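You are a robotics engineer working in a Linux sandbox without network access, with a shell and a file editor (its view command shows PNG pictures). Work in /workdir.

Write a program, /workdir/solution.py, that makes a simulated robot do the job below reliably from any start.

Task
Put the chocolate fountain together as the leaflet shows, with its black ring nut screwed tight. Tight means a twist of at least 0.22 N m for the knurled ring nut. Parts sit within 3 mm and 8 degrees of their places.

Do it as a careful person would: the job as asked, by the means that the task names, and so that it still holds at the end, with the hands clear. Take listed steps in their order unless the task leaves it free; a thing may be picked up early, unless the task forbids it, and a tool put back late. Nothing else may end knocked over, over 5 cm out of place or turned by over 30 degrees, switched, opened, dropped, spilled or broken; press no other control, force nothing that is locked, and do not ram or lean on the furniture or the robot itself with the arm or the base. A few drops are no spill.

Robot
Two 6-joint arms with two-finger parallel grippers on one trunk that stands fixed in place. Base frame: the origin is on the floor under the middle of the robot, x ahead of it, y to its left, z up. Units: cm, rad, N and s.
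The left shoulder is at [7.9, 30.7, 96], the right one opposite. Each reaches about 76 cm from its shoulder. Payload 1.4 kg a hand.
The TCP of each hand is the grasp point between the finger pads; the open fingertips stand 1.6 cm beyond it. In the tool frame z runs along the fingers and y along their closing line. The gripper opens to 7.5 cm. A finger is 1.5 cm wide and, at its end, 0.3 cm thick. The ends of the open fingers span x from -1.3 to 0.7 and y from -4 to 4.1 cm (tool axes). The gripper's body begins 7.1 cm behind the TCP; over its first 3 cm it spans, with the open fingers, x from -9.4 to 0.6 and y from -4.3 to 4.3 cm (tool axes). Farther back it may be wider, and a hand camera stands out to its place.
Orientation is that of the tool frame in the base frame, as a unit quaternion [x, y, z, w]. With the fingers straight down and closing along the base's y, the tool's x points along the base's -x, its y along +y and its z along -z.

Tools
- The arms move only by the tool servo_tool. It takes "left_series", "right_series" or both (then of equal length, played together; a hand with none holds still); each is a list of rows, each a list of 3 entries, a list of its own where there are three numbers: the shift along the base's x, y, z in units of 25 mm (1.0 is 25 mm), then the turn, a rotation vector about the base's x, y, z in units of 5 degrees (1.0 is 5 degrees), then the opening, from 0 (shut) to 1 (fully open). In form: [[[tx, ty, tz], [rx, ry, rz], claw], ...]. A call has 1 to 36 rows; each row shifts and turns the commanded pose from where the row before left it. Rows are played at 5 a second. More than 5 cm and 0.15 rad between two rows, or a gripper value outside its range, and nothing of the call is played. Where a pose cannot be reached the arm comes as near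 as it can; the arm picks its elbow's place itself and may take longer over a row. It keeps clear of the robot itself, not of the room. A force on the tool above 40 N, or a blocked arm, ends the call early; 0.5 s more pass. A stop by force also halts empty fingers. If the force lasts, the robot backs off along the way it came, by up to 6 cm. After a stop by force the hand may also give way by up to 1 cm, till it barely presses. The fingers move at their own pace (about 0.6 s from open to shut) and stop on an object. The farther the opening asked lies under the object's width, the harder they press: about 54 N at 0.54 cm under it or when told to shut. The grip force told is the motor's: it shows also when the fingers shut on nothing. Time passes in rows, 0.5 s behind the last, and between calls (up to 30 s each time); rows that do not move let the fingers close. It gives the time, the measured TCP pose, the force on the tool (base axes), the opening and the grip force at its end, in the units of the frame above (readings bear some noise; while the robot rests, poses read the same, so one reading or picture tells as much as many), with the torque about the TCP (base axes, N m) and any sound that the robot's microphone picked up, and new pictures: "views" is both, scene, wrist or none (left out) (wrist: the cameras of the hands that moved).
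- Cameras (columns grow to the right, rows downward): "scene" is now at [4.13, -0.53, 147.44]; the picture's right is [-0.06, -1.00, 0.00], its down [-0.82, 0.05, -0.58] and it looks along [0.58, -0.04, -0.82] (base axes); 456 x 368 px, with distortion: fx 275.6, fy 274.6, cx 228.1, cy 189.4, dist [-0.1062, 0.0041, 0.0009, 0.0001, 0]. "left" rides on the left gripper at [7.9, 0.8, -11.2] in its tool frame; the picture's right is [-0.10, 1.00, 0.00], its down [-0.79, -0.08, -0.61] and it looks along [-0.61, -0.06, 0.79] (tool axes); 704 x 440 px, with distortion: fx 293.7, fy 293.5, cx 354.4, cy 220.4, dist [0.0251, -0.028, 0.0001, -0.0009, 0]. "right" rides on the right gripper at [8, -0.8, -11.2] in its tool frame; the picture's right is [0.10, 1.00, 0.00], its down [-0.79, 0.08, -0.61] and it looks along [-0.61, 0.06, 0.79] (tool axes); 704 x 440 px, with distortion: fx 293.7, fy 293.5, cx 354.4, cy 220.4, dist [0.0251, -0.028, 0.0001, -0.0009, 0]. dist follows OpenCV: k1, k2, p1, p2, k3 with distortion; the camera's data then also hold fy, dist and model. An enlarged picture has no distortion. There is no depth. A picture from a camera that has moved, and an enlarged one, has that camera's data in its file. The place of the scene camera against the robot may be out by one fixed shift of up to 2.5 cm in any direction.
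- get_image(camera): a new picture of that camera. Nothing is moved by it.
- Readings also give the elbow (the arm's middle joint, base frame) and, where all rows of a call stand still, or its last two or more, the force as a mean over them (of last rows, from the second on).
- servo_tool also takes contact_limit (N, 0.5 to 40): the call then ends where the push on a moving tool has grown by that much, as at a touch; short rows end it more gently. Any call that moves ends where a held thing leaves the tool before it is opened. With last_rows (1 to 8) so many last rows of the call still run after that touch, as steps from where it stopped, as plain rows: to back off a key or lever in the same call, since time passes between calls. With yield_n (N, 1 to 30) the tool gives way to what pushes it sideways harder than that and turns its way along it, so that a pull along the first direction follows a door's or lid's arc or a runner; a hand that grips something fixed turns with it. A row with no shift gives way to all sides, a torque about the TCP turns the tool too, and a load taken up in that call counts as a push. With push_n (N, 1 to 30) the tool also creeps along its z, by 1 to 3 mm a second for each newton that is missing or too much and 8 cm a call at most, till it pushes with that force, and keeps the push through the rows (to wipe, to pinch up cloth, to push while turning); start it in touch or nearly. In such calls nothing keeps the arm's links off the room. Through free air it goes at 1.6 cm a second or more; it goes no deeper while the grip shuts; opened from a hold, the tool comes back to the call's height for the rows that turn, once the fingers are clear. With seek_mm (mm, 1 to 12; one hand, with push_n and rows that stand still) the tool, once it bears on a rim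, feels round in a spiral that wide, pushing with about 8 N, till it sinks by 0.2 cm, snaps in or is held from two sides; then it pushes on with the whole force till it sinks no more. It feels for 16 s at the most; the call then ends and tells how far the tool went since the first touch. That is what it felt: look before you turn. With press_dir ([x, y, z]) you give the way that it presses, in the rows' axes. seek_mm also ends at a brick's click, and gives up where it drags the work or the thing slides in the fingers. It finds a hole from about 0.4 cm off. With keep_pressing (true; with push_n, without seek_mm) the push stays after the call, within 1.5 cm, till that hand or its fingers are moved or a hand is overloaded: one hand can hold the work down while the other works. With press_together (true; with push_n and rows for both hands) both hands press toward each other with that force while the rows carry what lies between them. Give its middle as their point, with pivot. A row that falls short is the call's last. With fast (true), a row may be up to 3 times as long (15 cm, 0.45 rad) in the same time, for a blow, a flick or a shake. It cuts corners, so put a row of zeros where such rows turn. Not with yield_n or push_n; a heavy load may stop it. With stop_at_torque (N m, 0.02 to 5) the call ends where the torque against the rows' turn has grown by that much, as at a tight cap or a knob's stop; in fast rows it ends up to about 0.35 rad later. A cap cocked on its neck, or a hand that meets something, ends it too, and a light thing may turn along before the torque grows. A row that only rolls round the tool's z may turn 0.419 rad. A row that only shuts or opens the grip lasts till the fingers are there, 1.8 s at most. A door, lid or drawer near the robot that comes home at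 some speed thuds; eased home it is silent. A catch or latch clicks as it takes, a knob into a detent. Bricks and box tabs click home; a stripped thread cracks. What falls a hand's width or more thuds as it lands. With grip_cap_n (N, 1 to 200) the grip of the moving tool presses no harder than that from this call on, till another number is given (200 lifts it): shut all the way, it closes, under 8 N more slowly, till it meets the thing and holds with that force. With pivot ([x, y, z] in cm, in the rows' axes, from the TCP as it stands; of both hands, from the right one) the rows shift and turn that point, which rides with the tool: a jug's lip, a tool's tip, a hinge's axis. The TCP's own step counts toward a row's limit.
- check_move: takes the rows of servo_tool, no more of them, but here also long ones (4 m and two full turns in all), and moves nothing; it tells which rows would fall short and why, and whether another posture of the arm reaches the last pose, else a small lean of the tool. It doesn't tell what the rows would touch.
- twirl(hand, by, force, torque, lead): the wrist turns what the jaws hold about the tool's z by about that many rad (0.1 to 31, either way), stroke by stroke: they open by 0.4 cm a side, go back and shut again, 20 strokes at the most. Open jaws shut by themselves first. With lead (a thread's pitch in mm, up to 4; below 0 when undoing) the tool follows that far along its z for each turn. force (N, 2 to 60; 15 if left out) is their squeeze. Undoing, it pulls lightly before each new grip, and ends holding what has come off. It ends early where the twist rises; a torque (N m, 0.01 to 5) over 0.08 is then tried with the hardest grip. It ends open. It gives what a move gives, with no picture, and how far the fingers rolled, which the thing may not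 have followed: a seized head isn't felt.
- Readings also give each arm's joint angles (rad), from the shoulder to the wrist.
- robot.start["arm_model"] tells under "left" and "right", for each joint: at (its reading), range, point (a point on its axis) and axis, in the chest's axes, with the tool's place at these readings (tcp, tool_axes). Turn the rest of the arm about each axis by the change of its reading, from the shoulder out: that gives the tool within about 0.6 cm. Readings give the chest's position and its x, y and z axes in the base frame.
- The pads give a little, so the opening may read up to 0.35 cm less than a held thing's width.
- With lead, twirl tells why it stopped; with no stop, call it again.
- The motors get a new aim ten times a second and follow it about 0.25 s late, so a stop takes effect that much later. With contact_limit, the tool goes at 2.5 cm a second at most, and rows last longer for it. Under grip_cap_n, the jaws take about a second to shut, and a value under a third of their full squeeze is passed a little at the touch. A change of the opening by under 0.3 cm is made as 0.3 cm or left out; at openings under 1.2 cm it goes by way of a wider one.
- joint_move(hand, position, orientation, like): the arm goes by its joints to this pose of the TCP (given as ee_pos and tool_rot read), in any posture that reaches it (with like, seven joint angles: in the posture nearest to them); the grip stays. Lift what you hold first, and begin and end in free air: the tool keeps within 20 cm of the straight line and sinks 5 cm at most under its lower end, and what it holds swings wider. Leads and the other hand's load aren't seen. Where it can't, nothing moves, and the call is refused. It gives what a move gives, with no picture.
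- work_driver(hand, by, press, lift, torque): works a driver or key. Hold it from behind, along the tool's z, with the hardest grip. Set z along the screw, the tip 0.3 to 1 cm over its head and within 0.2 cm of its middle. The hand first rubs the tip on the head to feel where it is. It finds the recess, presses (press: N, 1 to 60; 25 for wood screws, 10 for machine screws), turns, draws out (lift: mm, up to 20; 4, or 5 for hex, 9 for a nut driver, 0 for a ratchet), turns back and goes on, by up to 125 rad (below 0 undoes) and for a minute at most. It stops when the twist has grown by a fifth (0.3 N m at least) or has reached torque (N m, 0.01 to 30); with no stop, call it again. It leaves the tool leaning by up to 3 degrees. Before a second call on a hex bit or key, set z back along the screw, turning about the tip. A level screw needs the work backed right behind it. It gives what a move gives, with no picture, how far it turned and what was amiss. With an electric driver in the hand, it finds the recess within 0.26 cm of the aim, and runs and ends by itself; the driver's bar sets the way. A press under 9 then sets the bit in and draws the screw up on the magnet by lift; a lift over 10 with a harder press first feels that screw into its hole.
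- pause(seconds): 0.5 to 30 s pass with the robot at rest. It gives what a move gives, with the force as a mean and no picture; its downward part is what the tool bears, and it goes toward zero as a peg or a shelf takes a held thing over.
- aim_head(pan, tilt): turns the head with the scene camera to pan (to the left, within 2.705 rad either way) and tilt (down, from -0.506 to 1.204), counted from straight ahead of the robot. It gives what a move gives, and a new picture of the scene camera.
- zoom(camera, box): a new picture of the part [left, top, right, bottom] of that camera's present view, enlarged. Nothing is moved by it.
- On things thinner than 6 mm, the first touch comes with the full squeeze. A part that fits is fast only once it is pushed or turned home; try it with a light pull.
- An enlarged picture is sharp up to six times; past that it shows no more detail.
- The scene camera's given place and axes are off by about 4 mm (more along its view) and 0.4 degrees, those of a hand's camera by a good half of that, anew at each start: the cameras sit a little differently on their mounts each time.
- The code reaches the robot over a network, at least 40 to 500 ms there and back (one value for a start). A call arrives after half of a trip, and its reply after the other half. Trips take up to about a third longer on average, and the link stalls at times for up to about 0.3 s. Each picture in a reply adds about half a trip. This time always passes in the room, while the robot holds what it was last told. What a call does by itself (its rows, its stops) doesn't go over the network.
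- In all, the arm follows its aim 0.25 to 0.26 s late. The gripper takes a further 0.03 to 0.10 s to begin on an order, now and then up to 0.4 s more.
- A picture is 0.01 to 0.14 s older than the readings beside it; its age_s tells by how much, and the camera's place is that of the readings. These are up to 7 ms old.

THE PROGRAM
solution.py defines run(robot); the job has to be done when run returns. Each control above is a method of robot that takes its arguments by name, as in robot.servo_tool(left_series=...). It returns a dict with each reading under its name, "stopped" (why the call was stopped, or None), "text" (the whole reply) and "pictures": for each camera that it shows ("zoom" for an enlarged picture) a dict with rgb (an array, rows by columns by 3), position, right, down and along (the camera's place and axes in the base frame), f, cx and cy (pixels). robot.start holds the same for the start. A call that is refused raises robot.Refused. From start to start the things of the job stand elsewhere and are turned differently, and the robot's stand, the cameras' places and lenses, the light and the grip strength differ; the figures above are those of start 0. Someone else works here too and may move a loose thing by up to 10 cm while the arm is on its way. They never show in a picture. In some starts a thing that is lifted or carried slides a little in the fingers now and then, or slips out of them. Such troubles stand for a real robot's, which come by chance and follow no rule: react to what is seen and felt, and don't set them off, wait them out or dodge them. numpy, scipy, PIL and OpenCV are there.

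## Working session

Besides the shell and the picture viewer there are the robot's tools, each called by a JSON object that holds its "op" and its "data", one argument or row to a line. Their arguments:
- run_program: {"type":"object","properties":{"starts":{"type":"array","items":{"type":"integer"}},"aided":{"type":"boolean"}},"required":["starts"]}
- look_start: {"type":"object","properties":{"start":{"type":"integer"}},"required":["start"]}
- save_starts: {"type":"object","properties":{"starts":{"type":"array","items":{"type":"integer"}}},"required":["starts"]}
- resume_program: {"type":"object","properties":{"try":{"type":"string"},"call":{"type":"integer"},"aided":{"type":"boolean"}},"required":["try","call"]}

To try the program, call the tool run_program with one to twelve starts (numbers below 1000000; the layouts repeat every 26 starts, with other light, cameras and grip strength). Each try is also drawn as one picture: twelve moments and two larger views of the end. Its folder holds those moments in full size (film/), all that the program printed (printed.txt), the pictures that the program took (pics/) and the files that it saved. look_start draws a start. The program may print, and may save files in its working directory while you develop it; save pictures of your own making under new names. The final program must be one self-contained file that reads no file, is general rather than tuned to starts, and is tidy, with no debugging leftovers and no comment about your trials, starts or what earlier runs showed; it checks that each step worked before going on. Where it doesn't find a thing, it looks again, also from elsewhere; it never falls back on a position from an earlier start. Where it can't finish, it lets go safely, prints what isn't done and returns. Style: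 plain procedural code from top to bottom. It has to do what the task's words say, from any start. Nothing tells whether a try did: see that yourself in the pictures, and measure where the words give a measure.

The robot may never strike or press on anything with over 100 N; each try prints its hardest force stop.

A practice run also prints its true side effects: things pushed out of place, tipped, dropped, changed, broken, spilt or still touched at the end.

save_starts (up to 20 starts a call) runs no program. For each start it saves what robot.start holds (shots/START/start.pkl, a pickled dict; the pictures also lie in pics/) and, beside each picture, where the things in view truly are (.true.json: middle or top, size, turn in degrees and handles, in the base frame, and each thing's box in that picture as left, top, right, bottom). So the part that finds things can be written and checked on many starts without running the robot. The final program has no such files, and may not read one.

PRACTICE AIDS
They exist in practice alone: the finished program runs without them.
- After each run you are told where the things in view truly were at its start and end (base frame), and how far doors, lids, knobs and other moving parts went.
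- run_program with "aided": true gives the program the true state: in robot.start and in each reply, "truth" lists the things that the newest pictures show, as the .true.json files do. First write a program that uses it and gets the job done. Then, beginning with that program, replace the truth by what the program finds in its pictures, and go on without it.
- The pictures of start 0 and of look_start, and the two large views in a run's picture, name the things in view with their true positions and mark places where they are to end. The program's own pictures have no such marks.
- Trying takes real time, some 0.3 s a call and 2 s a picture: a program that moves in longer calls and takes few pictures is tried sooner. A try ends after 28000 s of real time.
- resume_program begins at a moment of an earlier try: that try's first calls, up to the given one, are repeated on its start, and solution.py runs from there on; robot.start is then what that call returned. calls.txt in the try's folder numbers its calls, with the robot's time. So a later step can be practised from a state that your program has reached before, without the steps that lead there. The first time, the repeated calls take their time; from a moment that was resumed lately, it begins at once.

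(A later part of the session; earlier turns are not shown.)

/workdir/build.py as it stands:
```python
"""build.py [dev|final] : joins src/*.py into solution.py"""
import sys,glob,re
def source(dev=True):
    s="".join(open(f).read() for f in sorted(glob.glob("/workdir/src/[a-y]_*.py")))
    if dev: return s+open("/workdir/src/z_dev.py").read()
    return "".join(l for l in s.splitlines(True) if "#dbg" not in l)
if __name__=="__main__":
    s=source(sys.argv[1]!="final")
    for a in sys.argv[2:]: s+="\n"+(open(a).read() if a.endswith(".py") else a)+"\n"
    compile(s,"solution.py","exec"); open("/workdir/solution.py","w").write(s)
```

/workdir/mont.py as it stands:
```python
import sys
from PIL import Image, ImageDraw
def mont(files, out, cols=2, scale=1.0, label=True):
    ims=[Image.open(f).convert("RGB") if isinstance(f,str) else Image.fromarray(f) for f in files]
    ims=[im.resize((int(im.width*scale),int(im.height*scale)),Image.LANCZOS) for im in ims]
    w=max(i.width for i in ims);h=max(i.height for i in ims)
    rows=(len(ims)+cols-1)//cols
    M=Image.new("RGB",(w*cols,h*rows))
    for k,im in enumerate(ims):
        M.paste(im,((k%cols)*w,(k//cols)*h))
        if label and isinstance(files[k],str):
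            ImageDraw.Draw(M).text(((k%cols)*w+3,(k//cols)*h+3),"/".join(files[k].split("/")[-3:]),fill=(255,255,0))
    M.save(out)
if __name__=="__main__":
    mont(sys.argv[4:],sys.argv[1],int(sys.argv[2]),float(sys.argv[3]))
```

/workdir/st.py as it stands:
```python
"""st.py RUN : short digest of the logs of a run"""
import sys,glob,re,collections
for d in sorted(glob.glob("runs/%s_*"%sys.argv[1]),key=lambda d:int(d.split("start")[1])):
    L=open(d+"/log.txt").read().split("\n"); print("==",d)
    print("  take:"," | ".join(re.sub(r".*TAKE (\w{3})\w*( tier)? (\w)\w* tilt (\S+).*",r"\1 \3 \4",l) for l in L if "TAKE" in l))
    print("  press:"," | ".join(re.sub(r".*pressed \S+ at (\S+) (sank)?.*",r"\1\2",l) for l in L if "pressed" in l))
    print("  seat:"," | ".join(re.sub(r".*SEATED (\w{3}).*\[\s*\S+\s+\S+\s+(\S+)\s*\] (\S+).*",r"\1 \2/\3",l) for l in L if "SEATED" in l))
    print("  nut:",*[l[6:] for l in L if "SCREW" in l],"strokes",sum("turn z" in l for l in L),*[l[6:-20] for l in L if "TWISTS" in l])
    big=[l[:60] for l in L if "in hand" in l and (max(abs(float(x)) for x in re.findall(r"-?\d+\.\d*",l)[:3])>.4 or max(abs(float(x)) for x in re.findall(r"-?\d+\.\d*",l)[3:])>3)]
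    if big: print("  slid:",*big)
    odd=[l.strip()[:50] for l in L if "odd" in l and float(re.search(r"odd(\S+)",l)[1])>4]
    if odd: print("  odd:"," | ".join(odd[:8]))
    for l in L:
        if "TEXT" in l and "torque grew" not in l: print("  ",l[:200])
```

{"op": "run_program", "data": {
  "starts": [55,53,57,58,59,60],
  "aided": true
}}

```text
start 55: the program ran to its end; ended at 1074 s after 624 calls; force stops 0; side effects: none; picture: runs/032_start55/film.png
truly, at the start (base frame, cm): fountain base middle [34.5, 7.3, 78.3], turned 117.0 degrees; fountain basin middle [46.7, 31.0, 76.7], turned -63.0 degrees; fountain auger middle [43.2, -34.1, 82.8], turned -96.0 degrees; fountain column middle [57.7, -7.3, 82.1], turned -168.0 degrees; large fountain tier middle [54.5, -27.6, 77.1], turned 166.0 degrees; medium fountain tier middle [28.0, -15.3, 76.8], turned 11.0 degrees; small fountain tier middle [31.4, -32.7, 77.1], turned 95.0 degrees; fountain crown middle [29.2, 46.9, 76.1], turned 29.0 degrees; knurled ring nut middle [26.9, 26.3, 75.8], turned 129.0 degrees; green peg board middle [42.4, -26.5, 75.3], turned -96.0 degrees; green draining board middle [41.1, 32.5, 74.5], turned -90.0 degrees
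truly, at the end (base frame, cm): fountain base middle [34.5, 7.4, 78.3], turned 116.0 degrees; fountain basin middle [34.3, 7.2, 81.9], turned -97.0 degrees; fountain auger middle [34.3, 7.2, 88.0], turned -4.0 degrees; fountain column middle [34.3, 7.2, 88.3], turned -138.0 degrees; large fountain tier middle [34.3, 7.3, 86.5], turned -134.0 degrees; medium fountain tier middle [34.3, 7.2, 89.7], turned -40.0 degrees; small fountain tier middle [34.3, 7.2, 92.9], turned -137.0 degrees; fountain crown middle [34.3, 7.3, 96.6], turned -83.0 degrees; knurled ring nut middle [34.2, 7.2, 81.4], turned 151.0 degrees
 1071 FINAL basin 0.01 nut 0.03 auger 0.01 colum 0.02 large 0.02 mediu -0.02 small -0.03 crown -0.01
The fountain is together and its nut is tight.
sim 1071 s, looks 177

start 53: the program ran to its end; ended at 1087 s after 610 calls; force stops 0; side effects: none; picture: runs/032_start53/film.png
truly, at the start (base frame, cm): fountain base middle [49.4, 19.4, 78.3], turned 3.0 degrees; fountain basin middle [49.3, 44.7, 76.7], turned -85.0 degrees; fountain auger middle [45.6, -19.6, 82.8], turned -96.0 degrees; fountain column middle [62.5, -13.4, 82.1], turned 155.0 degrees; large fountain tier middle [53.2, -0.3, 77.1], turned 2.0 degrees; medium fountain tier middle [34.2, -2.6, 77.1], turned -38.0 degrees; small fountain tier middle [33.4, -21.1, 77.1], turned -101.0 degrees; fountain crown middle [31.5, 54.5, 76.6], turned 167.0 degrees; knurled ring nut middle [34.3, 33.0, 75.8], turned 13.0 degrees; green draining board middle [44.5, 44.4, 74.5], turned -85.0 degrees; green peg board middle [44.8, -12.0, 75.3], turned -96.0 degrees
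truly, at the end (base frame, cm): fountain base middle [49.2, 19.7, 78.3], turned 0.0 degrees; fountain basin middle [49.3, 20.0, 81.9], turned -122.0 degrees; fountain auger middle [49.2, 20.0, 88.0], turned -58.0 degrees; fountain column middle [49.2, 20.0, 88.3], turned -174.0 degrees; large fountain tier middle [49.2, 19.9, 86.5], turned 20.0 degrees; medium fountain tier middle [49.3, 20.0, 89.7], turned -2.0 degrees; small fountain tier middle [49.3, 20.0, 92.9], turned -53.0 degrees; fountain crown middle [49.2, 19.9, 96.6], turned 87.0 degrees; knurled ring nut middle [49.2, 20.0, 81.4], turned 22.0 degrees; green draining board middle [44.5, 44.4, 74.5], turned -85.0 degrees
 1084 FINAL basin -0.01 nut -0.01 auger 0.02 colum 0.02 large -0.01 mediu -0.07 small -0.06 crown -0.02
The fountain is together and its nut is tight.
sim 1084 s, looks 175

start 57: the program ran to its end; ended at 1016 s after 660 calls; force stops 0; side effects: none; picture: runs/032_start57/film.png
truly, at the start (base frame, cm): fountain base middle [36.4, 16.0, 78.3], turned 84.0 degrees; fountain basin middle [46.9, 46.3, 76.7], turned -11.0 degrees; fountain auger middle [42.6, -20.0, 82.8], turned -90.0 degrees; fountain column middle [59.0, -7.0, 82.1], turned 106.0 degrees; large fountain tier middle [48.6, -7.5, 77.1], turned -90.0 degrees; medium fountain tier middle [28.9, 0.7, 76.8], turned 78.0 degrees; small fountain tier middle [33.5, -23.2, 77.1], turned -78.0 degrees; fountain crown middle [24.8, 49.8, 76.2], turned 84.0 degrees; knurled ring nut middle [27.4, 36.2, 75.7], turned -172.0 degrees; green draining board middle [42.2, 42.7, 74.5], turned -84.0 degrees; green peg board middle [41.1, -12.5, 75.3], turned -90.0 degrees; leaflet middle [74.2, 20.0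, 87.3], turned -82.0 degrees
truly, at the end (base frame, cm): fountain base middle [36.4, 16.0, 78.3], turned 83.0 degrees; fountain basin middle [36.1, 16.0, 81.9], turned -56.0 degrees; fountain auger middle [36.1, 16.1, 88.0], turned -37.0 degrees; fountain column middle [36.1, 16.1, 88.3], turned 140.0 degrees; large fountain tier middle [36.1, 16.1, 86.5], turned -61.0 degrees; medium fountain tier middle [36.0, 16.1, 89.7], turned 60.0 degrees; small fountain tier middle [36.1, 16.1, 92.9], turned -41.0 degrees; fountain crown middle [36.1, 16.1, 96.6], turned -56.0 degrees; knurled ring nut middle [36.1, 16.1, 81.4], turned 84.0 degrees; green draining board middle [42.2, 42.7, 74.5], turned -84.0 degrees
 1014 FINAL basin 0.00 nut 0.01 auger 0.02 colum 0.00 large 0.01 mediu -0.04 small -0.03 crown -0.00
The fountain is together and its nut is tight.
sim 1014 s, looks 190

start 58: the program ran to its end; ended at 917 s after 626 calls; force stops 0; side effects: none; picture: runs/032_start58/film.png
truly, at the start (base frame, cm): fountain base middle [40.2, -1.5, 78.3], turned -61.0 degrees; fountain basin middle [51.2, 32.5, 76.7], turned 137.0 degrees; fountain auger middle [47.6, -35.0, 82.8], turned -90.0 degrees; fountain column middle [74.2, -27.6, 82.1], turned 49.0 degrees; large fountain tier middle [62.0, -14.2, 76.7], turned 90.0 degrees; medium fountain tier middle [46.6, -19.3, 77.1], turned -173.0 degrees; small fountain tier middle [40.3, -31.1, 77.1], turned 87.0 degrees; fountain crown middle [33.3, 32.5, 76.6], turned -161.0 degrees; knurled ring nut middle [32.5, 16.8, 75.4], turned -30.0 degrees; green peg board middle [46.1, -27.5, 75.3], turned -90.0 degrees; green draining board middle [46.5, 30.2, 74.5], turned -87.0 degrees
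truly, at the end (base frame, cm): fountain base middle [40.2, -1.5, 78.3], turned -62.0 degrees; fountain basin middle [40.6, -1.4, 81.9], turned 92.0 degrees; fountain auger middle [40.5, -1.3, 88.0], turned -2.0 degrees; fountain column middle [40.5, -1.3, 88.3], turned 88.0 degrees; large fountain tier middle [40.6, -1.3, 86.5], turned 82.0 degrees; medium fountain tier middle [40.5, -1.3, 89.7], turned -149.0 degrees; small fountain tier middle [40.6, -1.3, 92.9], turned 95.0 degrees; fountain crown middle [40.5, -1.4, 96.6], turned 94.0 degrees; knurled ring nut middle [40.5, -1.3, 81.4], turned -58.0 degrees
  915 FINAL basin -0.01 nut -0.00 auger 0.01 colum 0.01 large -0.02 mediu -0.02 small -0.02 crown -0.00
The fountain is together and its nut is tight.
sim 915 s, looks 188

start 59: the program ran to its end; ended at 1026 s after 636 calls; force stops 0; side effects: none; picture: runs/032_start59/film.png
truly, at the start (base frame, cm): fountain base middle [50.3, 20.3, 78.3], turned -14.0 degrees; fountain basin middle [59.5, 47.0, 76.7], turned -169.0 degrees; fountain auger middle [56.1, -13.1, 82.8], turned -87.0 degrees; fountain column middle [64.6, -12.7, 83.1], turned -87.0 degrees; large fountain tier middle [66.2, -0.9, 77.1], turned -150.0 degrees; medium fountain tier middle [40.1, 2.3, 77.0], turned -119.0 degrees; small fountain tier middle [41.1, -11.1, 77.1], turned 101.0 degrees; fountain crown middle [39.7, 61.5, 76.1], turned 50.0 degrees; knurled ring nut middle [41.2, 40.1, 75.8], turned -50.0 degrees; green draining board middle [54.1, 48.6, 74.5], turned -83.0 degrees
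truly, at the end (base frame, cm): fountain base middle [50.3, 20.4, 78.3], turned -15.0 degrees; fountain basin middle [50.5, 20.6, 81.9], turned 145.0 degrees; fountain auger middle [50.4, 20.6, 88.0], turned -19.0 degrees; fountain column middle [50.4, 20.7, 88.3], turned -54.0 degrees; large fountain tier middle [50.4, 20.6, 86.5], turned -135.0 degrees; medium fountain tier middle [50.4, 20.7, 89.7], turned -59.0 degrees; small fountain tier middle [50.4, 20.7, 92.9], turned 138.0 degrees; fountain crown middle [50.4, 20.6, 96.6], turned -18.0 degrees; knurled ring nut middle [50.4, 20.7, 81.4], turned -84.0 degrees
 1024 FINAL basin -0.01 nut -0.00 auger 0.02 colum 0.03 large -0.01 mediu -0.02 small -0.03 crown 0.00
The fountain is together and its nut is tight.
sim 1024 s, looks 185

start 60: the program ran to its end; ended at 937 s after 634 calls; force stops 0; side effects: none; picture: runs/032_start60/film.png
truly, at the start (base frame, cm): fountain base middle [48.8, 6.4, 78.3], turned 88.0 degrees; fountain basin middle [53.3, 42.3, 76.7], turned -160.0 degrees; fountain auger middle [44.9, -28.9, 82.8], turned -88.0 degrees; fountain column middle [58.1, -29.0, 83.1], turned -109.0 degrees; large fountain tier middle [59.2, -10.2, 76.7], turned -94.0 degrees; medium fountain tier middle [31.4, -9.7, 76.9], turned -88.0 degrees; small fountain tier middle [37.0, -32.5, 77.1], turned -163.0 degrees; fountain crown middle [34.2, 44.4, 76.2], turned 160.0 degrees; knurled ring nut middle [30.3, 28.8, 75.6], turned 89.0 degrees; green draining board middle [47.9, 32.0, 74.5], turned -107.0 degrees; green peg board middle [43.1, -21.5, 75.3], turned -88.0 degrees
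truly, at the end (base frame, cm): fountain base middle [48.7, 6.4, 78.3], turned 87.0 degrees; fountain basin middle [48.4, 6.4, 81.9], turned 149.0 degrees; fountain auger middle [48.4, 6.4, 88.0], turned -33.0 degrees; fountain column middle [48.4, 6.4, 88.3], turned -68.0 degrees; large fountain tier middle [48.5, 6.4, 86.5], turned -76.0 degrees; medium fountain tier middle [48.5, 6.5, 89.7], turned -128.0 degrees; small fountain tier middle [48.4, 6.5, 92.9], turned -163.0 degrees; fountain crown middle [48.4, 6.4, 96.6], turned 34.0 degrees; knurled ring nut middle [48.4, 6.4, 81.4], turned -144.0 degrees
  936 FINAL basin -0.03 nut -0.02 auger 0.01 colum 0.03 large -0.02 mediu -0.03 small -0.05 crown -0.01
The fountain is together and its nut is tight.
sim 936 s, looks 177
```

```bash
cd /workdir && python st.py 032 | grep -v seat: | cut -c1-260; rm -rf tmp/src_032; cp -r src tmp/src_032; python build.py final && wc -l solution.py && awk 'length>120' solution.py | wc -l && grep -n -i -E "dbg|note\(|truth|pickle|open\(|start [0-9]|trial " solution.py; python -m pyflakes solution.py 2>&1 | head
```

```text
== runs/032_start53
  take: bas l 0.41 | nut l 0.14 | aug l 0.95 | col r 1.35 | lar l 0.95 | med l 0.81 | sma l 0.81 | cro l 0.68
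  press: -0.10 | 0.83 | -0.39 | 2.10 | -0.07 | -0.04 | 0.08 | 0.11
  nut: SCREW left tilt 0.14 range 1.14 -1.66 strokes 14 TWISTS [0.0, 0.17, 0.25, 0.3, 0.37, 0.38, 0.38, 0.44, 0.43] push 1.3 
  odd: 605 look 92 l: auger s0.49 n279 odd4.1 d0.24 1.1de
== runs/032_start55
  take: bas l 0.41 | nut l 0.14 | aug r 0.81 | col r 0.95 | lar r 0.95 | med r 0.68 | sma r 0.68 | cro l 0.68
  press: -0.14 | 0.78 | 1.51sank | 0.55 | 0.10 | -0.05 | -0.12 | -0.03 | 0.02
  nut: SCREW left tilt 0.00 range 0.92 -1.88 strokes 14 TWISTS [0.0, 0.11, 0.22, 0.28, 0.28, 0.37, 0.44, 0.45] push 1.2
  slid:    91 in hand [ 0.64 -0.14 -0.05] [-1.3  0.2 -0. ]
== runs/032_start57
  take: bas l 0.41 | nut l 0.41 | aug r 0.81 | col r 1.08 | lar r 0.95 | med r 0.81 | sma l 0.81 | cro l 0.68 | cro l 0.68
  press: -0.06 | 0.87 | 1.57sank | 0.03 | 11.48sank | 2.10 | -0.08 | -0.07 | 0.19 | 0.00 | 0.05
  nut: SCREW left tilt 0.14 range 0.97 -1.83 strokes 14 TWISTS [0.0, 0.07, 0.21, 0.3, 0.33, 0.35, 0.39, 0.46, 0.45] push 1.3 
== runs/032_start58
  take: bas l 0.41 | nut r 0.27 | aug r 0.81 | col r 1.22 | lar r 0.95 | med r 0.81 | sma r 0.81 | cro l 0.68
  press: -0.08 | 0.78 | 1.51sank | -0.06 | 2.07 | -0.02 | -0.06 | 0.10 | 0.08
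  nut: SCREW right tilt 0.27 range 2.07 -0.73 strokes 14 TWISTS [0.0, 0.11, 0.2, 0.27, 0.33, 0.36, 0.42, 0.4, 0.47] push 1.1 
== runs/032_start59
  take: bas l 0.41 | nut l 0.14 | aug l 1.08 | col r 1.35 | lar l 0.95 | med l 0.81 | sma l 0.81 | cro l 0.68
  press: -0.05 | 0.82 | 1.11sank | -0.47 | -0.12 | -0.11 | -0.06 | 0.07 | 0.03
  nut: SCREW left tilt 0.14 range 1.18 -1.62 strokes 14 TWISTS [0.0, 0.13, 0.36, 0.38, 0.38, 0.43, 0.4, 0.46] push 1.1 
  slid:    85 in hand [ 0.76 -0.04 -0.15] [-0.2  0.  -0. ]
== runs/032_start60
  take: bas l 0.41 | nut l 0.27 | aug r 0.81 | col r 1.08 | lar r 0.95 | med r 0.81 | sma r 0.81 | cro l 0.68
  press: -0.01 | 0.82 | 1.41sank | -0.12 | 0.08 | -0.10 | -0.06 | 0.01 | -0.02
  nut: SCREW left tilt 0.27 range 1.09 -1.71 strokes 14 TWISTS [0.0, 0.15, 0.27, 0.28, 0.29, 0.36, 0.45, 0.46] push 1.2
  slid:    77 in hand [-0.81  0.46 -0.05] [ 0.3 -0.1 -0. ]   760 in hand [-0.    0.01  0.33] [-3.6  0.5 -0. ]
  odd: 760 look 140 r: mediu s0.51 n428 odd4.9 d0.43 3.8d | 885 look 166 l: crown s0.63 n318 odd4.2 d2.28 1.0d
1642 solution.py
0
441:            trial = middle + far * sight - HEIGHT[name] / 2 * rotation[:, 2], rotation
444:    best = best_fit(name, [pose] + [trial for _, trial in trials[:4]], view, others, pose, spread, (6, 4, 3, 2, 2))
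python3.13: No module named pyflakes
```

```bash
cd /workdir && sed -i 's/\btrials\b/options/g; s/\btrial\b/option/g' src/c_vision.py && python build.py final && awk 'length>120' solution.py; grep -n "option" solution.py | head -20
```

```text
438:    options = []
441:            option = middle + far * sight - HEIGHT[name] / 2 * rotation[:, 2], rotation
442:            options.append(slide(name, option, view, others, reach, shrink))
443:    options.sort(key=lambda option: -option[0])
444:    best = best_fit(name, [pose] + [option for _, option in options[:4]], view, others, pose, spread, (6, 4, 3, 2, 2))
715:def play(job, hand, aims, still=2, start=None, **options):
724:        take_readings(job, job.robot.servo_tool(**{hand + "_series": rows[first:first + 36]}, views="none", **options))
725:        if job.reply["stopped"] and not options:
742:def glide(job, hand, tool, start=None, pace=0.4, **options):
751:    return play(job, hand, aims[1:], start=aims[0], **options)
1335:def swivel(job, hand, pose, grip, first, last, step=0.135, shift=0.0, **options):
1340:    return play(job, hand, aims[1:], start=aims[0], **options)
```

{"op": "run_program", "data": {
  "starts": [13,14,15,16,17]
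}}

```text
start 13: the program ran to its end; ended at 940 s after 616 calls; force stops 0; side effects: none; picture: runs/033_start13/film.png
truly, at the start (base frame, cm): fountain base middle [47.2, 4.7, 78.3], turned -73.0 degrees; fountain basin middle [50.8, 41.2, 76.7], turned 160.0 degrees; fountain auger middle [44.5, -33.7, 82.8], turned -90.0 degrees; fountain column middle [66.0, -10.1, 82.1], turned 164.0 degrees; large fountain tier middle [55.3, -26.5, 77.1], turned 103.0 degrees; medium fountain tier middle [31.2, -18.7, 77.1], turned -160.0 degrees; small fountain tier middle [29.9, -34.2, 77.1], turned 12.0 degrees; fountain crown middle [33.5, 34.6, 76.6], turned -104.0 degrees; knurled ring nut middle [34.9, 25.3, 75.8], turned -90.0 degrees; green peg board middle [43.0, -26.2, 75.3], turned -90.0 degrees; green draining board middle [47.0, 33.0, 74.5], turned -104.0 degrees
truly, at the end (base frame, cm): fountain base middle [47.2, 4.8, 78.3], turned -73.0 degrees; fountain basin middle [47.5, 4.8, 81.9], turned 107.0 degrees; fountain auger middle [47.5, 4.9, 88.0], turned -13.0 degrees; fountain column middle [47.5, 4.8, 88.3], turned -174.0 degrees; large fountain tier middle [47.6, 4.9, 86.5], turned 141.0 degrees; medium fountain tier middle [47.6, 4.8, 89.7], turned -130.0 degrees; small fountain tier middle [47.5, 4.9, 92.9], turned 118.0 degrees; fountain crown middle [47.5, 4.8, 96.6], turned 168.0 degrees; knurled ring nut middle [47.5, 4.8, 81.4], turned -118.0 degrees
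The fountain is together and its nut is tight.

start 14: the program ran to its end; ended at 1159 s after 759 calls; force stops 1, the hardest at 40 N; side effects: none; picture: runs/033_start14/film.png
truly, at the start (base frame, cm): fountain base middle [46.9, 14.4, 78.3], turned -89.0 degrees; fountain basin middle [55.6, 53.9, 76.7], turned -113.0 degrees; fountain auger middle [53.8, -21.1, 82.8], turned -92.0 degrees; fountain column middle [66.4, -19.2, 83.1], turned -3.0 degrees; large fountain tier middle [61.1, -4.9, 77.1], turned 52.0 degrees; medium fountain tier middle [37.9, -2.0, 76.7], turned 155.0 degrees; small fountain tier middle [35.5, -20.9, 76.8], turned 92.0 degrees; fountain crown middle [35.2, 55.4, 76.2], turned -136.0 degrees; knurled ring nut middle [37.0, 35.9, 75.8], turned -51.0 degrees; green draining board middle [50.1, 43.4, 74.5], turned -86.0 degrees
truly, at the end (base frame, cm): fountain base middle [47.0, 14.4, 78.3], turned -90.0 degrees; fountain basin middle [47.2, 14.5, 81.9], turned -176.0 degrees; fountain auger middle [47.3, 14.4, 88.0], turned -30.0 degrees; fountain column middle [47.3, 14.4, 88.3], turned 25.0 degrees; large fountain tier middle [47.3, 14.4, 86.5], turned 53.0 degrees; medium fountain tier middle [47.3, 14.4, 89.7], turned -177.0 degrees; small fountain tier middle [47.3, 14.4, 92.9], turned 163.0 degrees; fountain crown middle [47.2, 14.4, 96.6], turned 141.0 degrees; knurled ring nut middle [47.3, 14.4, 81.4], turned -88.0 degrees
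basin: the left arm was stopped: stopped in row 5 (left hand): the held thing left the tool; the commanded pose is now the measured one
nut: the left arm was stopped: stopped in row 1 (left hand): the force on the tool passed its limit at 40 N (the readings are from after the stop); the commanded pose is now the measured one
nut: the nut is not in the fingers as it should be
medium tier: the left arm was stopped: stopped in row 4 (left hand): the held thing left the tool; the commanded pose is now the measured one
The fountain is together and its nut is tight.

start 15: the program ran to its end; ended at 1003 s after 630 calls; force stops 0; side effects: none; picture: runs/033_start15/film.png
truly, at the start (base frame, cm): fountain base middle [37.0, 10.9, 78.3], turned 12.0 degrees; fountain basin middle [41.6, 47.1, 76.7], turned 177.0 degrees; fountain auger middle [42.6, -25.0, 82.8], turned -90.0 degrees; fountain column middle [54.2, -20.2, 83.1], turned 135.0 degrees; large fountain tier middle [57.9, -6.8, 76.7], turned -91.0 degrees; medium fountain tier middle [36.7, -10.5, 77.1], turned -113.0 degrees; small fountain tier middle [26.6, -23.8, 77.1], turned -103.0 degrees; fountain crown middle [27.4, 52.4, 76.3], turned -2.0 degrees; knurled ring nut middle [26.1, 42.9, 75.8], turned 120.0 degrees; green peg board middle [41.1, -17.5, 75.3], turned -90.0 degrees; green draining board middle [39.7, 38.3, 74.5], turned -95.0 degrees
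truly, at the end (base frame, cm): fountain base middle [37.1, 11.0, 78.3], turned 10.0 degrees; fountain basin middle [37.1, 11.3, 81.9], turned 137.0 degrees; fountain auger middle [37.0, 11.3, 88.0], turned -50.0 degrees; fountain column middle [37.0, 11.3, 88.3], turned 175.0 degrees; large fountain tier middle [37.1, 11.3, 86.5], turned -63.0 degrees; medium fountain tier middle [37.0, 11.3, 89.7], turned -88.0 degrees; small fountain tier middle [37.0, 11.3, 92.9], turned -54.0 degrees; fountain crown middle [37.1, 11.3, 96.6], turned -113.0 degrees; knurled ring nut middle [37.0, 11.3, 81.4], turned 49.0 degrees; green draining board middle [39.7, 38.2, 74.5], turned -96.0 degrees
The fountain is together and its nut is tight.

start 16: the program ran to its end; ended at 1016 s after 676 calls; force stops 0; side effects: none; picture: runs/033_start16/film.png
truly, at the start (base frame, cm): fountain base middle [50.5, 9.6, 78.3], turned -90.0 degrees; fountain basin middle [48.1, 28.6, 76.7], turned -97.0 degrees; fountain auger middle [44.6, -25.1, 82.8], turned -93.0 degrees; fountain column middle [68.2, -26.1, 82.1], turned 25.0 degrees; large fountain tier middle [56.1, -8.5, 76.9], turned 137.0 degrees; medium fountain tier middle [30.1, -6.8, 76.9], turned -35.0 degrees; small fountain tier middle [34.6, -26.8, 77.1], turned -119.0 degrees; fountain crown middle [38.9, 45.2, 76.6], turned -167.0 degrees; knurled ring nut middle [29.7, 43.8, 75.8], turned -111.0 degrees; green peg board middle [43.5, -17.5, 75.3], turned -93.0 degrees; green draining board middle [43.4, 36.9, 74.5], turned -92.0 degrees
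truly, at the end (base frame, cm): fountain base middle [50.4, 9.5, 78.3], turned -91.0 degrees; fountain basin middle [50.8, 9.5, 81.9], turned -111.0 degrees; fountain auger middle [50.7, 9.5, 88.0], turned -37.0 degrees; fountain column middle [50.7, 9.5, 88.3], turned 66.0 degrees; large fountain tier middle [50.8, 9.5, 86.5], turned 145.0 degrees; medium fountain tier middle [50.8, 9.5, 89.7], turned 9.0 degrees; small fountain tier middle [50.8, 9.5, 92.9], turned -81.0 degrees; fountain crown middle [50.7, 9.5, 96.6], turned 151.0 degrees; knurled ring nut middle [50.7, 9.5, 81.4], turned 153.0 degrees; green draining board middle [43.4, 36.9, 74.5], turned -92.0 degrees
crown: the left camera does not find the crown
The fountain is together and its nut is tight.

start 17: the program ran to its end; ended at 1006 s after 626 calls; force stops 0; side effects: none; picture: runs/033_start17/film.png
truly, at the start (base frame, cm): fountain base middle [53.4, 17.1, 78.3], turned -126.0 degrees; fountain basin middle [56.5, 47.4, 76.7], turned -176.0 degrees; fountain auger middle [52.5, -18.9, 82.8], turned -90.0 degrees; fountain column middle [70.6, -14.3, 82.1], turned -89.0 degrees; large fountain tier middle [58.5, -6.4, 77.1], turned -90.0 degrees; medium fountain tier middle [40.0, -2.5, 77.1], turned -135.0 degrees; small fountain tier middle [42.0, -21.6, 77.1], turned -179.0 degrees; fountain crown middle [37.6, 54.7, 76.6], turned -151.0 degrees; knurled ring nut middle [36.6, 33.5, 75.7], turned -121.0 degrees; green draining board middle [51.4, 43.8, 74.5], turned -86.0 degrees
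truly, at the end (base frame, cm): fountain base middle [53.4, 17.1, 78.3], turned -127.0 degrees; fountain basin middle [53.7, 16.9, 81.9], turned 143.0 degrees; fountain auger middle [53.6, 17.0, 88.0], turned -67.0 degrees; fountain column middle [53.6, 17.0, 88.3], turned -58.0 degrees; large fountain tier middle [53.7, 16.9, 86.5], turned -70.0 degrees; medium fountain tier middle [53.7, 17.0, 89.7], turned -108.0 degrees; small fountain tier middle [53.7, 16.9, 92.9], turned -163.0 degrees; fountain crown middle [53.7, 17.0, 96.6], turned 153.0 degrees; knurled ring nut middle [53.6, 17.0, 81.4], turned -104.0 degrees
The fountain is together and its nut is tight.
```

View /workdir/runs/033_start14/film.png

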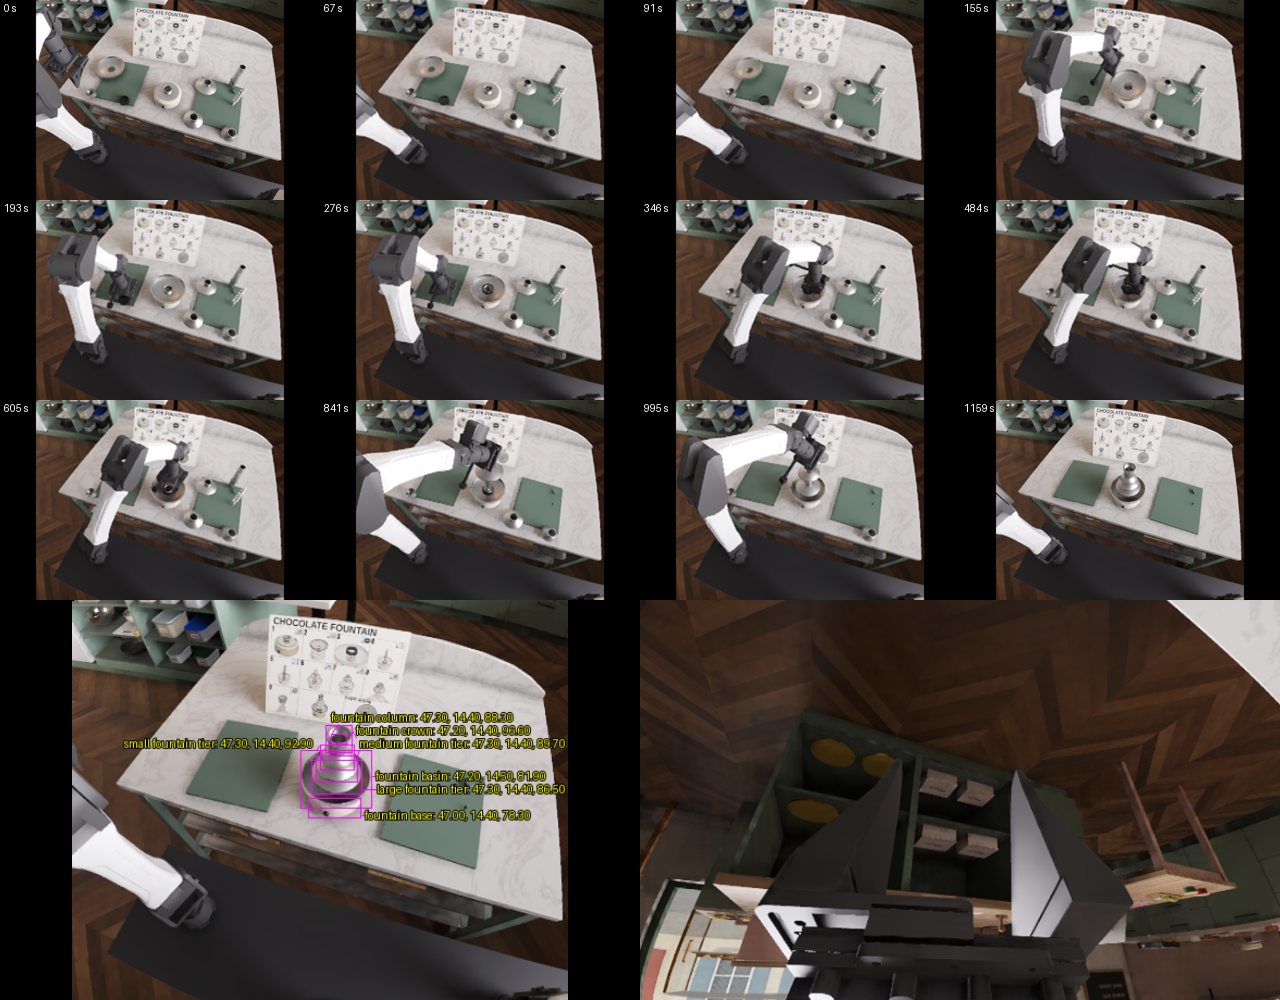

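```bash
cd /workdir && ls runs/033_start14 runs/033_start14/film; awk '{printf "%s:%s:%s ", $1,$2,substr($4,1,2); if (NF>4) printf "[%s] ", $0}' runs/033_start14/calls.txt | cut -c1-3500
```

```text
runs/033_start14:
calls.txt
film
film.png
pics
printed.txt
solution.py

runs/033_start14/film:
00_0s.png
01_67s.png
02_91s.png
03_155s.png
04_193s.png
05_276s.png
06_346s.png
07_484s.png
08_605s.png
09_841s.png
10_995s.png
11_1159s.png
1:3.4:se 2:6.8:se 3:7.0:zo 4:7.2:zo 5:7.3:zo 6:7.7:zo 7:7.8:zo 8:8.0:zo 9:8.2:zo 10:8.4:zo 11:8.6:zo 12:8.8:zo 13:9.0:zo 14:9.2:zo 15:9.3:zo 16:9.6:zo 17:9.8:zo 18:9.9:zo 19:12.5:zo 20:12.9:zo 21:13.1:zo 22:13.3:zo 23:13.5:zo 24:13.7:zo 25:13.9:zo 26:14.1:zo 27:14.3:zo 28:14.4:zo 29:14.6:zo 30:14.8:zo 31:15.0:zo 32:15.2:zo 33:15.4:zo 34:15.6:zo 35:15.8:zo 36:15.9:zo 37:16.1:zo 38:16.3:zo 39:16.5:zo 40:41.2:zo 41:41.5:zo 42:42.0:zo 43:42.3:zo 44:42.6:zo 45:42.9:zo 46:43.6:zo 47:43.9:zo 48:48.6:se 49:48.7:zo 50:53.3:se 51:53.4:zo 52:60.0:se 53:60.1:zo 54:67.2:se 55:67.3:zo 56:71.6:se 57:71.7:zo 58:74.5:se 59:75.7:se 60:77.0:se 61:77.1:zo 62:79.0:se 63:80.2:se 64:81.8:se 65:83.5:se 66:83.6:zo 67:85.4:se 68:87.0:se 69:90.9:se 70:91.0:zo 71:91.3:zo 72:91.7:zo 73:92.3:zo 74:93.1:zo 75:93.6:zo 76:93.9:zo 77:94.2:zo 78:94.5:zo 79:94.8:zo 80:95.0:zo 81:95.2:zo 82:95.3:zo 83:95.5:zo 84:95.7:zo 85:95.9:zo 86:96.1:zo 87:96.3:zo 88:96.5:zo 89:96.7:zo 90:96.9:zo 91:97.1:zo 92:97.2:zo 93:97.4:zo 94:97.6:zo 95:97.8:zo 96:98.0:zo 97:98.2:zo 98:98.3:zo 99:118.9:zo 100:123.1:se 101:123.3:zo 102:127.7:se 103:127.8:zo 104:132.0:se 105:132.1:zo 106:134.8:se 107:135.0:zo 108:136.8:se 109:138.1:se 110:139.7:se 111:141.3:se 112:141.5:zo 113:146.8:se 114:146.9:zo 115:147.5:zo 116:147.9:zo 117:149.8:se 118:151.0:se 119:152.2:se 120:153.5:se 121:154.7:se 122:155.9:se 123:156.0:zo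 124:156.4:zo 125:157.8:se 126:159.1:se 127:160.3:se 128:161.6:se 129:162.8:se 130:164.0:se 131:165.2:se 132:166.5:se 133:167.7:se 134:168.9:se 135:170.2:se 136:171.4:se 137:173.0:se 138:174.8:se 139:175.0:zo 140:180.3:se 141:180.4:zo 142:181.0:zo 143:181.3:zo 144:181.9:zo 145:182.7:zo 146:183.1:zo 147:183.5:zo 148:183.8:zo 149:184.1:zo 150:188.2:se 151:188.3:zo 152:190.9:se 153:191.1:zo 154:192.9:se 155:194.5:se 156:196.2:se 157:196.3:zo 158:201.3:se 159:201.4:zo 160:201.8:zo 161:202.1:zo 162:204.0:se 163:205.3:se 164:206.5:se 165:207.7:se 166:209.0:se 167:209.1:zo 168:209.5:zo 169:211.0:se 170:212.2:se 171:213.5:se 172:214.7:se 173:216.0:se 174:234.4:se 175:235.6:se 176:236.8:se 177:238.1:se 178:239.4:se 179:240.6:se 180:241.6:se 181:243.8:se 182:247.7:se 183:247.8:zo 184:251.8:se 185:252.0:zo 186:252.4:zo 187:252.8:zo 188:253.2:zo 189:253.6:zo 190:254.1:zo 191:261.2:se 192:262.4:se 193:263.6:se 194:264.9:se 195:266.1:se 196:267.3:se 197:268.6:se 198:269.8:se 199:271.0:se 200:272.2:se 201:273.5:se 202:274.7:se 203:276.0:se 204:277.2:se 205:278.4:se 206:279.9:se 207:281.7:se 208:285.4:se 209:285.5:zo 210:285.8:zo 211:286.0:zo 212:286.7:zo 213:287.1:zo 214:287.4:zo 215:287.7:zo 216:288.0:zo 217:288.3:zo 218:288.6:zo 219:288.9:zo 220:289.6:zo 221:290.0:zo 222:290.3:zo 223:290.6:zo 224:290.9:zo 225:296.6:se 226:296.7:zo 227:299.2:se 228:299.3:zo 229:301.1:se 230:302.4:se 231:303.6:se 232:306.8:se 233:308.3:se 234:308.4:zo 235:314.6:se 236:314.8:zo 237:316.8:se 238:318.4:se 239:319.3:se 240:324.9:se 241:325.8:se 242:327.4:se 243:327.5:zo 244:333.7:se 245:333.8:zo 246:335.9:se 247:337.1:se 248:338.3:se 249:339.9:se 250:340.8:se 251:346.4:se 252:347.3:se 253:348.9:se 254:349.0:zo 255:355.2:se 256:355.4:zo 257:357.6:se 258:359.2:se 259:360.0:se 260:365.3:se 261:366.1:se 262:367.7:se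 263:367.9:zo 264:374.0:se 265:374.1:zo 266:376.2:se 267:377.4:se 268:379.1:se 269:379.9:se 270:385.9:se 271:386.9:se 272:388.5:se 273:388.6:zo 274:394.9:se 275:395.0:zo 276:397.5:se 277:398.3:se 278:404.4:se 279:405.2:se 280:406.9:se 281:407.0:zo 282:413.1:se 283:413.3:zo 284:415.4:se 285:416.6:se 286:418.3:se 287:41
```

```bash
cd /workdir && ls runs/033_start14/pics | grep png | awk -F_ '$1>=150 && $1<=235' | tr '\n' ' '
```

```text
157_zoom.png 159_zoom.png 160_zoom.png 161_zoom.png 162_zoom.png 163_zoom.png 165_zoom.png 166_zoom.png 167_zoom.png 168_zoom.png 170_zoom.png 172_zoom.png 177_zoom.png 179_zoom.png 180_zoom.png 181_zoom.png 188_zoom.png 189_zoom.png 207_zoom.png 209_zoom.png 210_zoom.png 211_zoom.png 212_zoom.png 213_zoom.png 214_zoom.png 235_zoom.png 
```

```bash
cd /workdir/runs/033_start14/pics && python ../../../mont.py /workdir/tmp/m.png 4 0.62 177_zoom.png 179_zoom.png 180_zoom.png 181_zoom.png 188_zoom.png 189_zoom.png 207_zoom.png 209_zoom.png 210_zoom.png 211_zoom.png 212_zoom.png 213_zoom.png
```

```text
(no output)
```

View /workdir/tmp/m.png

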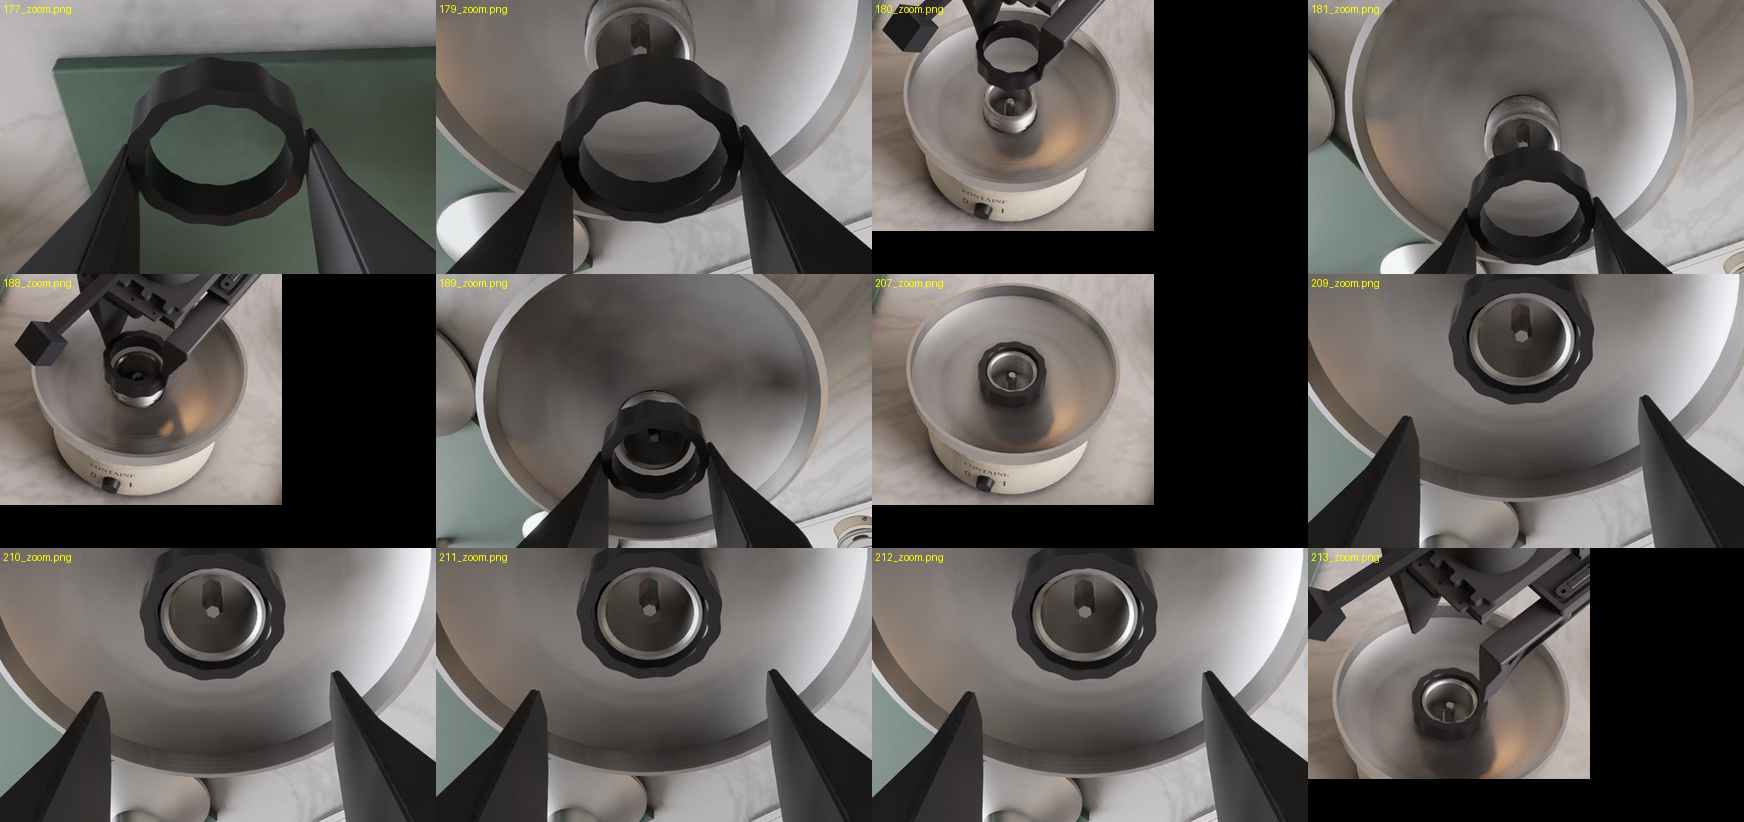

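```bash
cd /workdir && cp solution.py tmp/final_033.py && cat > solution.py <<'EOF'
def run(robot):
    s = robot.start
    print([l for l in s["text"].split("\n") if not l.startswith(("right", "chest", "head", "left_joint", "left_elbow", "left joints"))])
EOF
grep -h "pressed" runs/03[12]_*/log.txt | awk '{print $NF}' | tr -d ']' | sort -n | awk '{a[NR]=$1} END{print NR, a[1], a[int(NR/2)], a[int(NR*.9)], a[NR]}'; grep -h "   step " runs/03[12]_*/log.txt | awk '{print $NF}' | tr -d ']' | sort -n | awk '{a[NR]=$1} END{print NR, a[1], a[int(NR/2)], a[int(NR*.9)], a[int(NR*.99)], a[NR-3], a[NR]}'; grep -A22 "TAKE nut" runs/032_start53/log.txt | tail -3;  grep -B12 -A3 "pressed" runs/032_start53/log.txt | sed -n 18,34p
```

```text
152 -2.91 -0.75 0.33 7.8
2348 -2.07 0.37 1.87 5.6 8.66 13.42
  179    step [0.06, -0.02, 3.13] 0.2deg [0.44, 0.23, 0.39]
  179 look 38 s: basin s0.70 n355 odd0.3 d0.05 0.0deg 
           base s0.38 n42 odd0.2 d0.00 0.0deg 
  179 look 39 l: nut s0.54 n232 odd0.5 d0.02 0.1deg 
           basin s0.71 n335 odd0.4 d0.02 0.1deg 
           base s0.51 n79 odd0.8 d0.03 0.0deg 
  179 off [ 0.03 -0.02  3.13]
  182    step [-0.08, -0.02, 2.71] 0.0deg [1.08, -0.16, 0.04]
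  183    step [-0.12, -0.04, 2.18] 0.4deg [-1.41, 0.52, 0.54]
  185    step [0.02, 0.13, 1.86] 0.2deg [-0.03, 0.1, 0.39]
  186    step [0.01, 0.06, 1.55] 0.2deg [-1.36, 0.5, 0.3]
  188    step [0.03, 0.05, 1.08] 0.2deg [0.13, -0.31, 0.19]
  189    step [-0.04, 0.02, 0.87] 0.2deg [-1.43, 1.14, 1.87]
  191    step [-0.04, 0.04, 0.84] 0.2deg [-0.24, 0.73, 3.1]
  192    step [-0.05, -0.03, 0.83] 0.2deg [-0.84, 0.51, 5.41]
  194 pressed 0.95 at 0.83  [1.09, -0.49, 0.69]
  198 look 40 l: nut s0.62 n315 odd1.0 d0.19 0.1deg 
           basin s0.63 n52 odd1.5 d0.09 0.1deg 
           base s0.66 n233 odd1.4 d0.08 0.1deg 
--
```

{"op": "resume_program", "data": {
  "try": "033_start14",
  "call": 172
}}

```text
start 14: the program ran to its end; ended at 215 s after 0 calls; force stops 0; side effects: wj ring is still touched; picture: runs/034_start14/film.png
truly, at the start (base frame, cm): fountain base middle [46.9, 14.4, 78.3], turned -89.0 degrees; fountain basin middle [55.6, 53.9, 76.7], turned -113.0 degrees; fountain auger middle [53.8, -21.1, 82.8], turned -92.0 degrees; fountain column middle [66.4, -19.2, 83.1], turned -3.0 degrees; large fountain tier middle [61.1, -4.9, 77.1], turned 52.0 degrees; medium fountain tier middle [37.9, -2.0, 76.7], turned 155.0 degrees; small fountain tier middle [35.5, -20.9, 76.8], turned 92.0 degrees; fountain crown middle [35.2, 55.4, 76.2], turned -136.0 degrees; knurled ring nut middle [37.0, 35.9, 75.8], turned -51.0 degrees; green draining board middle [50.1, 43.4, 74.5], turned -86.0 degrees
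truly, at the end (base frame, cm): fountain base middle [46.9, 14.4, 78.3], turned -89.0 degrees; fountain basin middle [47.2, 14.4, 81.9], turned -175.0 degrees; fountain auger middle [53.8, -21.1, 82.8], turned -92.0 degrees; fountain column middle [66.4, -19.2, 83.1], turned -3.0 degrees; large fountain tier middle [61.1, -4.9, 77.1], turned 52.0 degrees; medium fountain tier middle [37.9, -2.0, 76.7], turned 155.0 degrees; small fountain tier middle [35.5, -20.9, 76.8], turned 92.0 degrees; fountain crown middle [35.2, 55.4, 76.2], turned -136.0 degrees; knurled ring nut middle [47.3, 14.4, 83.2], turned -81.0 degrees; green peg board middle [52.5, -13.6, 75.3], turned -92.0 degrees; green draining board middle [50.1, 43.4, 74.5], turned -86.0 degrees; leaflet middle [82.8, 26.2, 87.3], turned -86.0 degrees
['time_s: 214.7', 'left_ee_pos: [47.36, 14.56, 84.33]', 'left_tool_rot: [0.182, 0.982, -0.017, 0.051]', 'left_contact_force: [0.4, -0.3, 3.0]', 'left_mean force: [1.68, -0.64, 2.73]', 'left_torque: [0.0, 0.03, -0.02]', 'left_grip_width: 5.67', 'left_gripper_force: 55.4']
```

{"op": "resume_program", "data": {
  "try": "033_start14",
  "call": 174
}}

```text
start 14: the program ran to its end; ended at 234 s after 0 calls; force stops 0; side effects: wj ring is still touched; picture: runs/035_start14/film.png
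truly, at the start (base frame, cm): fountain base middle [46.9, 14.4, 78.3], turned -89.0 degrees; fountain basin middle [55.6, 53.9, 76.7], turned -113.0 degrees; fountain auger middle [53.8, -21.1, 82.8], turned -92.0 degrees; fountain column middle [66.4, -19.2, 83.1], turned -3.0 degrees; large fountain tier middle [61.1, -4.9, 77.1], turned 52.0 degrees; medium fountain tier middle [37.9, -2.0, 76.7], turned 155.0 degrees; small fountain tier middle [35.5, -20.9, 76.8], turned 92.0 degrees; fountain crown middle [35.2, 55.4, 76.2], turned -136.0 degrees; knurled ring nut middle [37.0, 35.9, 75.8], turned -51.0 degrees; green draining board middle [50.1, 43.4, 74.5], turned -86.0 degrees
truly, at the end (base frame, cm): fountain base middle [46.9, 14.4, 78.3], turned -89.0 degrees; fountain basin middle [47.2, 14.4, 81.9], turned -175.0 degrees; fountain auger middle [53.8, -21.1, 82.8], turned -92.0 degrees; fountain column middle [66.4, -19.2, 83.1], turned -3.0 degrees; large fountain tier middle [61.1, -4.9, 77.1], turned 52.0 degrees; medium fountain tier middle [37.9, -2.0, 76.7], turned 155.0 degrees; small fountain tier middle [35.5, -20.9, 76.8], turned 92.0 degrees; fountain crown middle [35.2, 55.4, 76.2], turned -136.0 degrees; knurled ring nut middle [47.2, 14.4, 82.2], turned -80.0 degrees; green peg board middle [52.5, -13.6, 75.3], turned -92.0 degrees; green draining board middle [50.1, 43.4, 74.5], turned -86.0 degrees; leaflet middle [82.8, 26.2, 87.3], turned -86.0 degrees; small cake tier middle [44.1, 40.0, 46.9], turned -90.0 degrees
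['time_s: 234.4', 'left_ee_pos: [47.22, 14.47, 83.19]', 'left_tool_rot: [0.184, 0.981, -0.019, 0.061]', 'left_contact_force: [-6.4, 3.2, 8.8]', 'left_mean force: [-1.09, 0.87, 7.64]', 'left_torque: [-0.08, -0.05, -0.05]', 'left_grip_width: 5.67', 'left_gripper_force: 55.2', 'the left tool went since the first touch: [-0.01, 0.0, -0.03]']
```

{"op": "resume_program", "data": {
  "try": "033_start14",
  "call": 179
}}

```text
start 14: the program ran to its end; ended at 241 s after 0 calls; force stops 0; side effects: wj ring is still touched; picture: runs/036_start14/film.png
truly, at the start (base frame, cm): fountain base middle [46.9, 14.4, 78.3], turned -89.0 degrees; fountain basin middle [55.6, 53.9, 76.7], turned -113.0 degrees; fountain auger middle [53.8, -21.1, 82.8], turned -92.0 degrees; fountain column middle [66.4, -19.2, 83.1], turned -3.0 degrees; large fountain tier middle [61.1, -4.9, 77.1], turned 52.0 degrees; medium fountain tier middle [37.9, -2.0, 76.7], turned 155.0 degrees; small fountain tier middle [35.5, -20.9, 76.8], turned 92.0 degrees; fountain crown middle [35.2, 55.4, 76.2], turned -136.0 degrees; knurled ring nut middle [37.0, 35.9, 75.8], turned -51.0 degrees; green draining board middle [50.1, 43.4, 74.5], turned -86.0 degrees
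truly, at the end (base frame, cm): fountain base middle [46.9, 14.4, 78.3], turned -89.0 degrees; fountain basin middle [47.2, 14.4, 81.9], turned -175.0 degrees; fountain auger middle [53.8, -21.1, 82.8], turned -92.0 degrees; fountain column middle [66.4, -19.2, 83.1], turned -3.0 degrees; large fountain tier middle [61.1, -4.9, 77.1], turned 52.0 degrees; medium fountain tier middle [37.9, -2.0, 76.7], turned 155.0 degrees; small fountain tier middle [35.5, -20.9, 76.8], turned 92.0 degrees; fountain crown middle [35.2, 55.4, 76.2], turned -136.0 degrees; knurled ring nut middle [47.2, 14.4, 82.2], turned -80.0 degrees; green peg board middle [52.5, -13.6, 75.3], turned -92.0 degrees; green draining board middle [50.1, 43.4, 74.5], turned -86.0 degrees; leaflet middle [82.8, 26.2, 87.3], turned -86.0 degrees; small cake tier middle [44.1, 40.0, 46.9], turned -90.0 degrees
['time_s: 240.6', 'left_ee_pos: [47.25, 14.49, 83.23]', 'left_tool_rot: [0.183, 0.982, -0.017, 0.053]', 'left_contact_force: [-1.8, 1.1, 9.2]', 'left_mean force: [-1.14, 0.84, 8.25]', 'left_torque: [-0.12, -0.04, -0.03]', 'left_grip_width: 5.67', 'left_gripper_force: 55.3']
```

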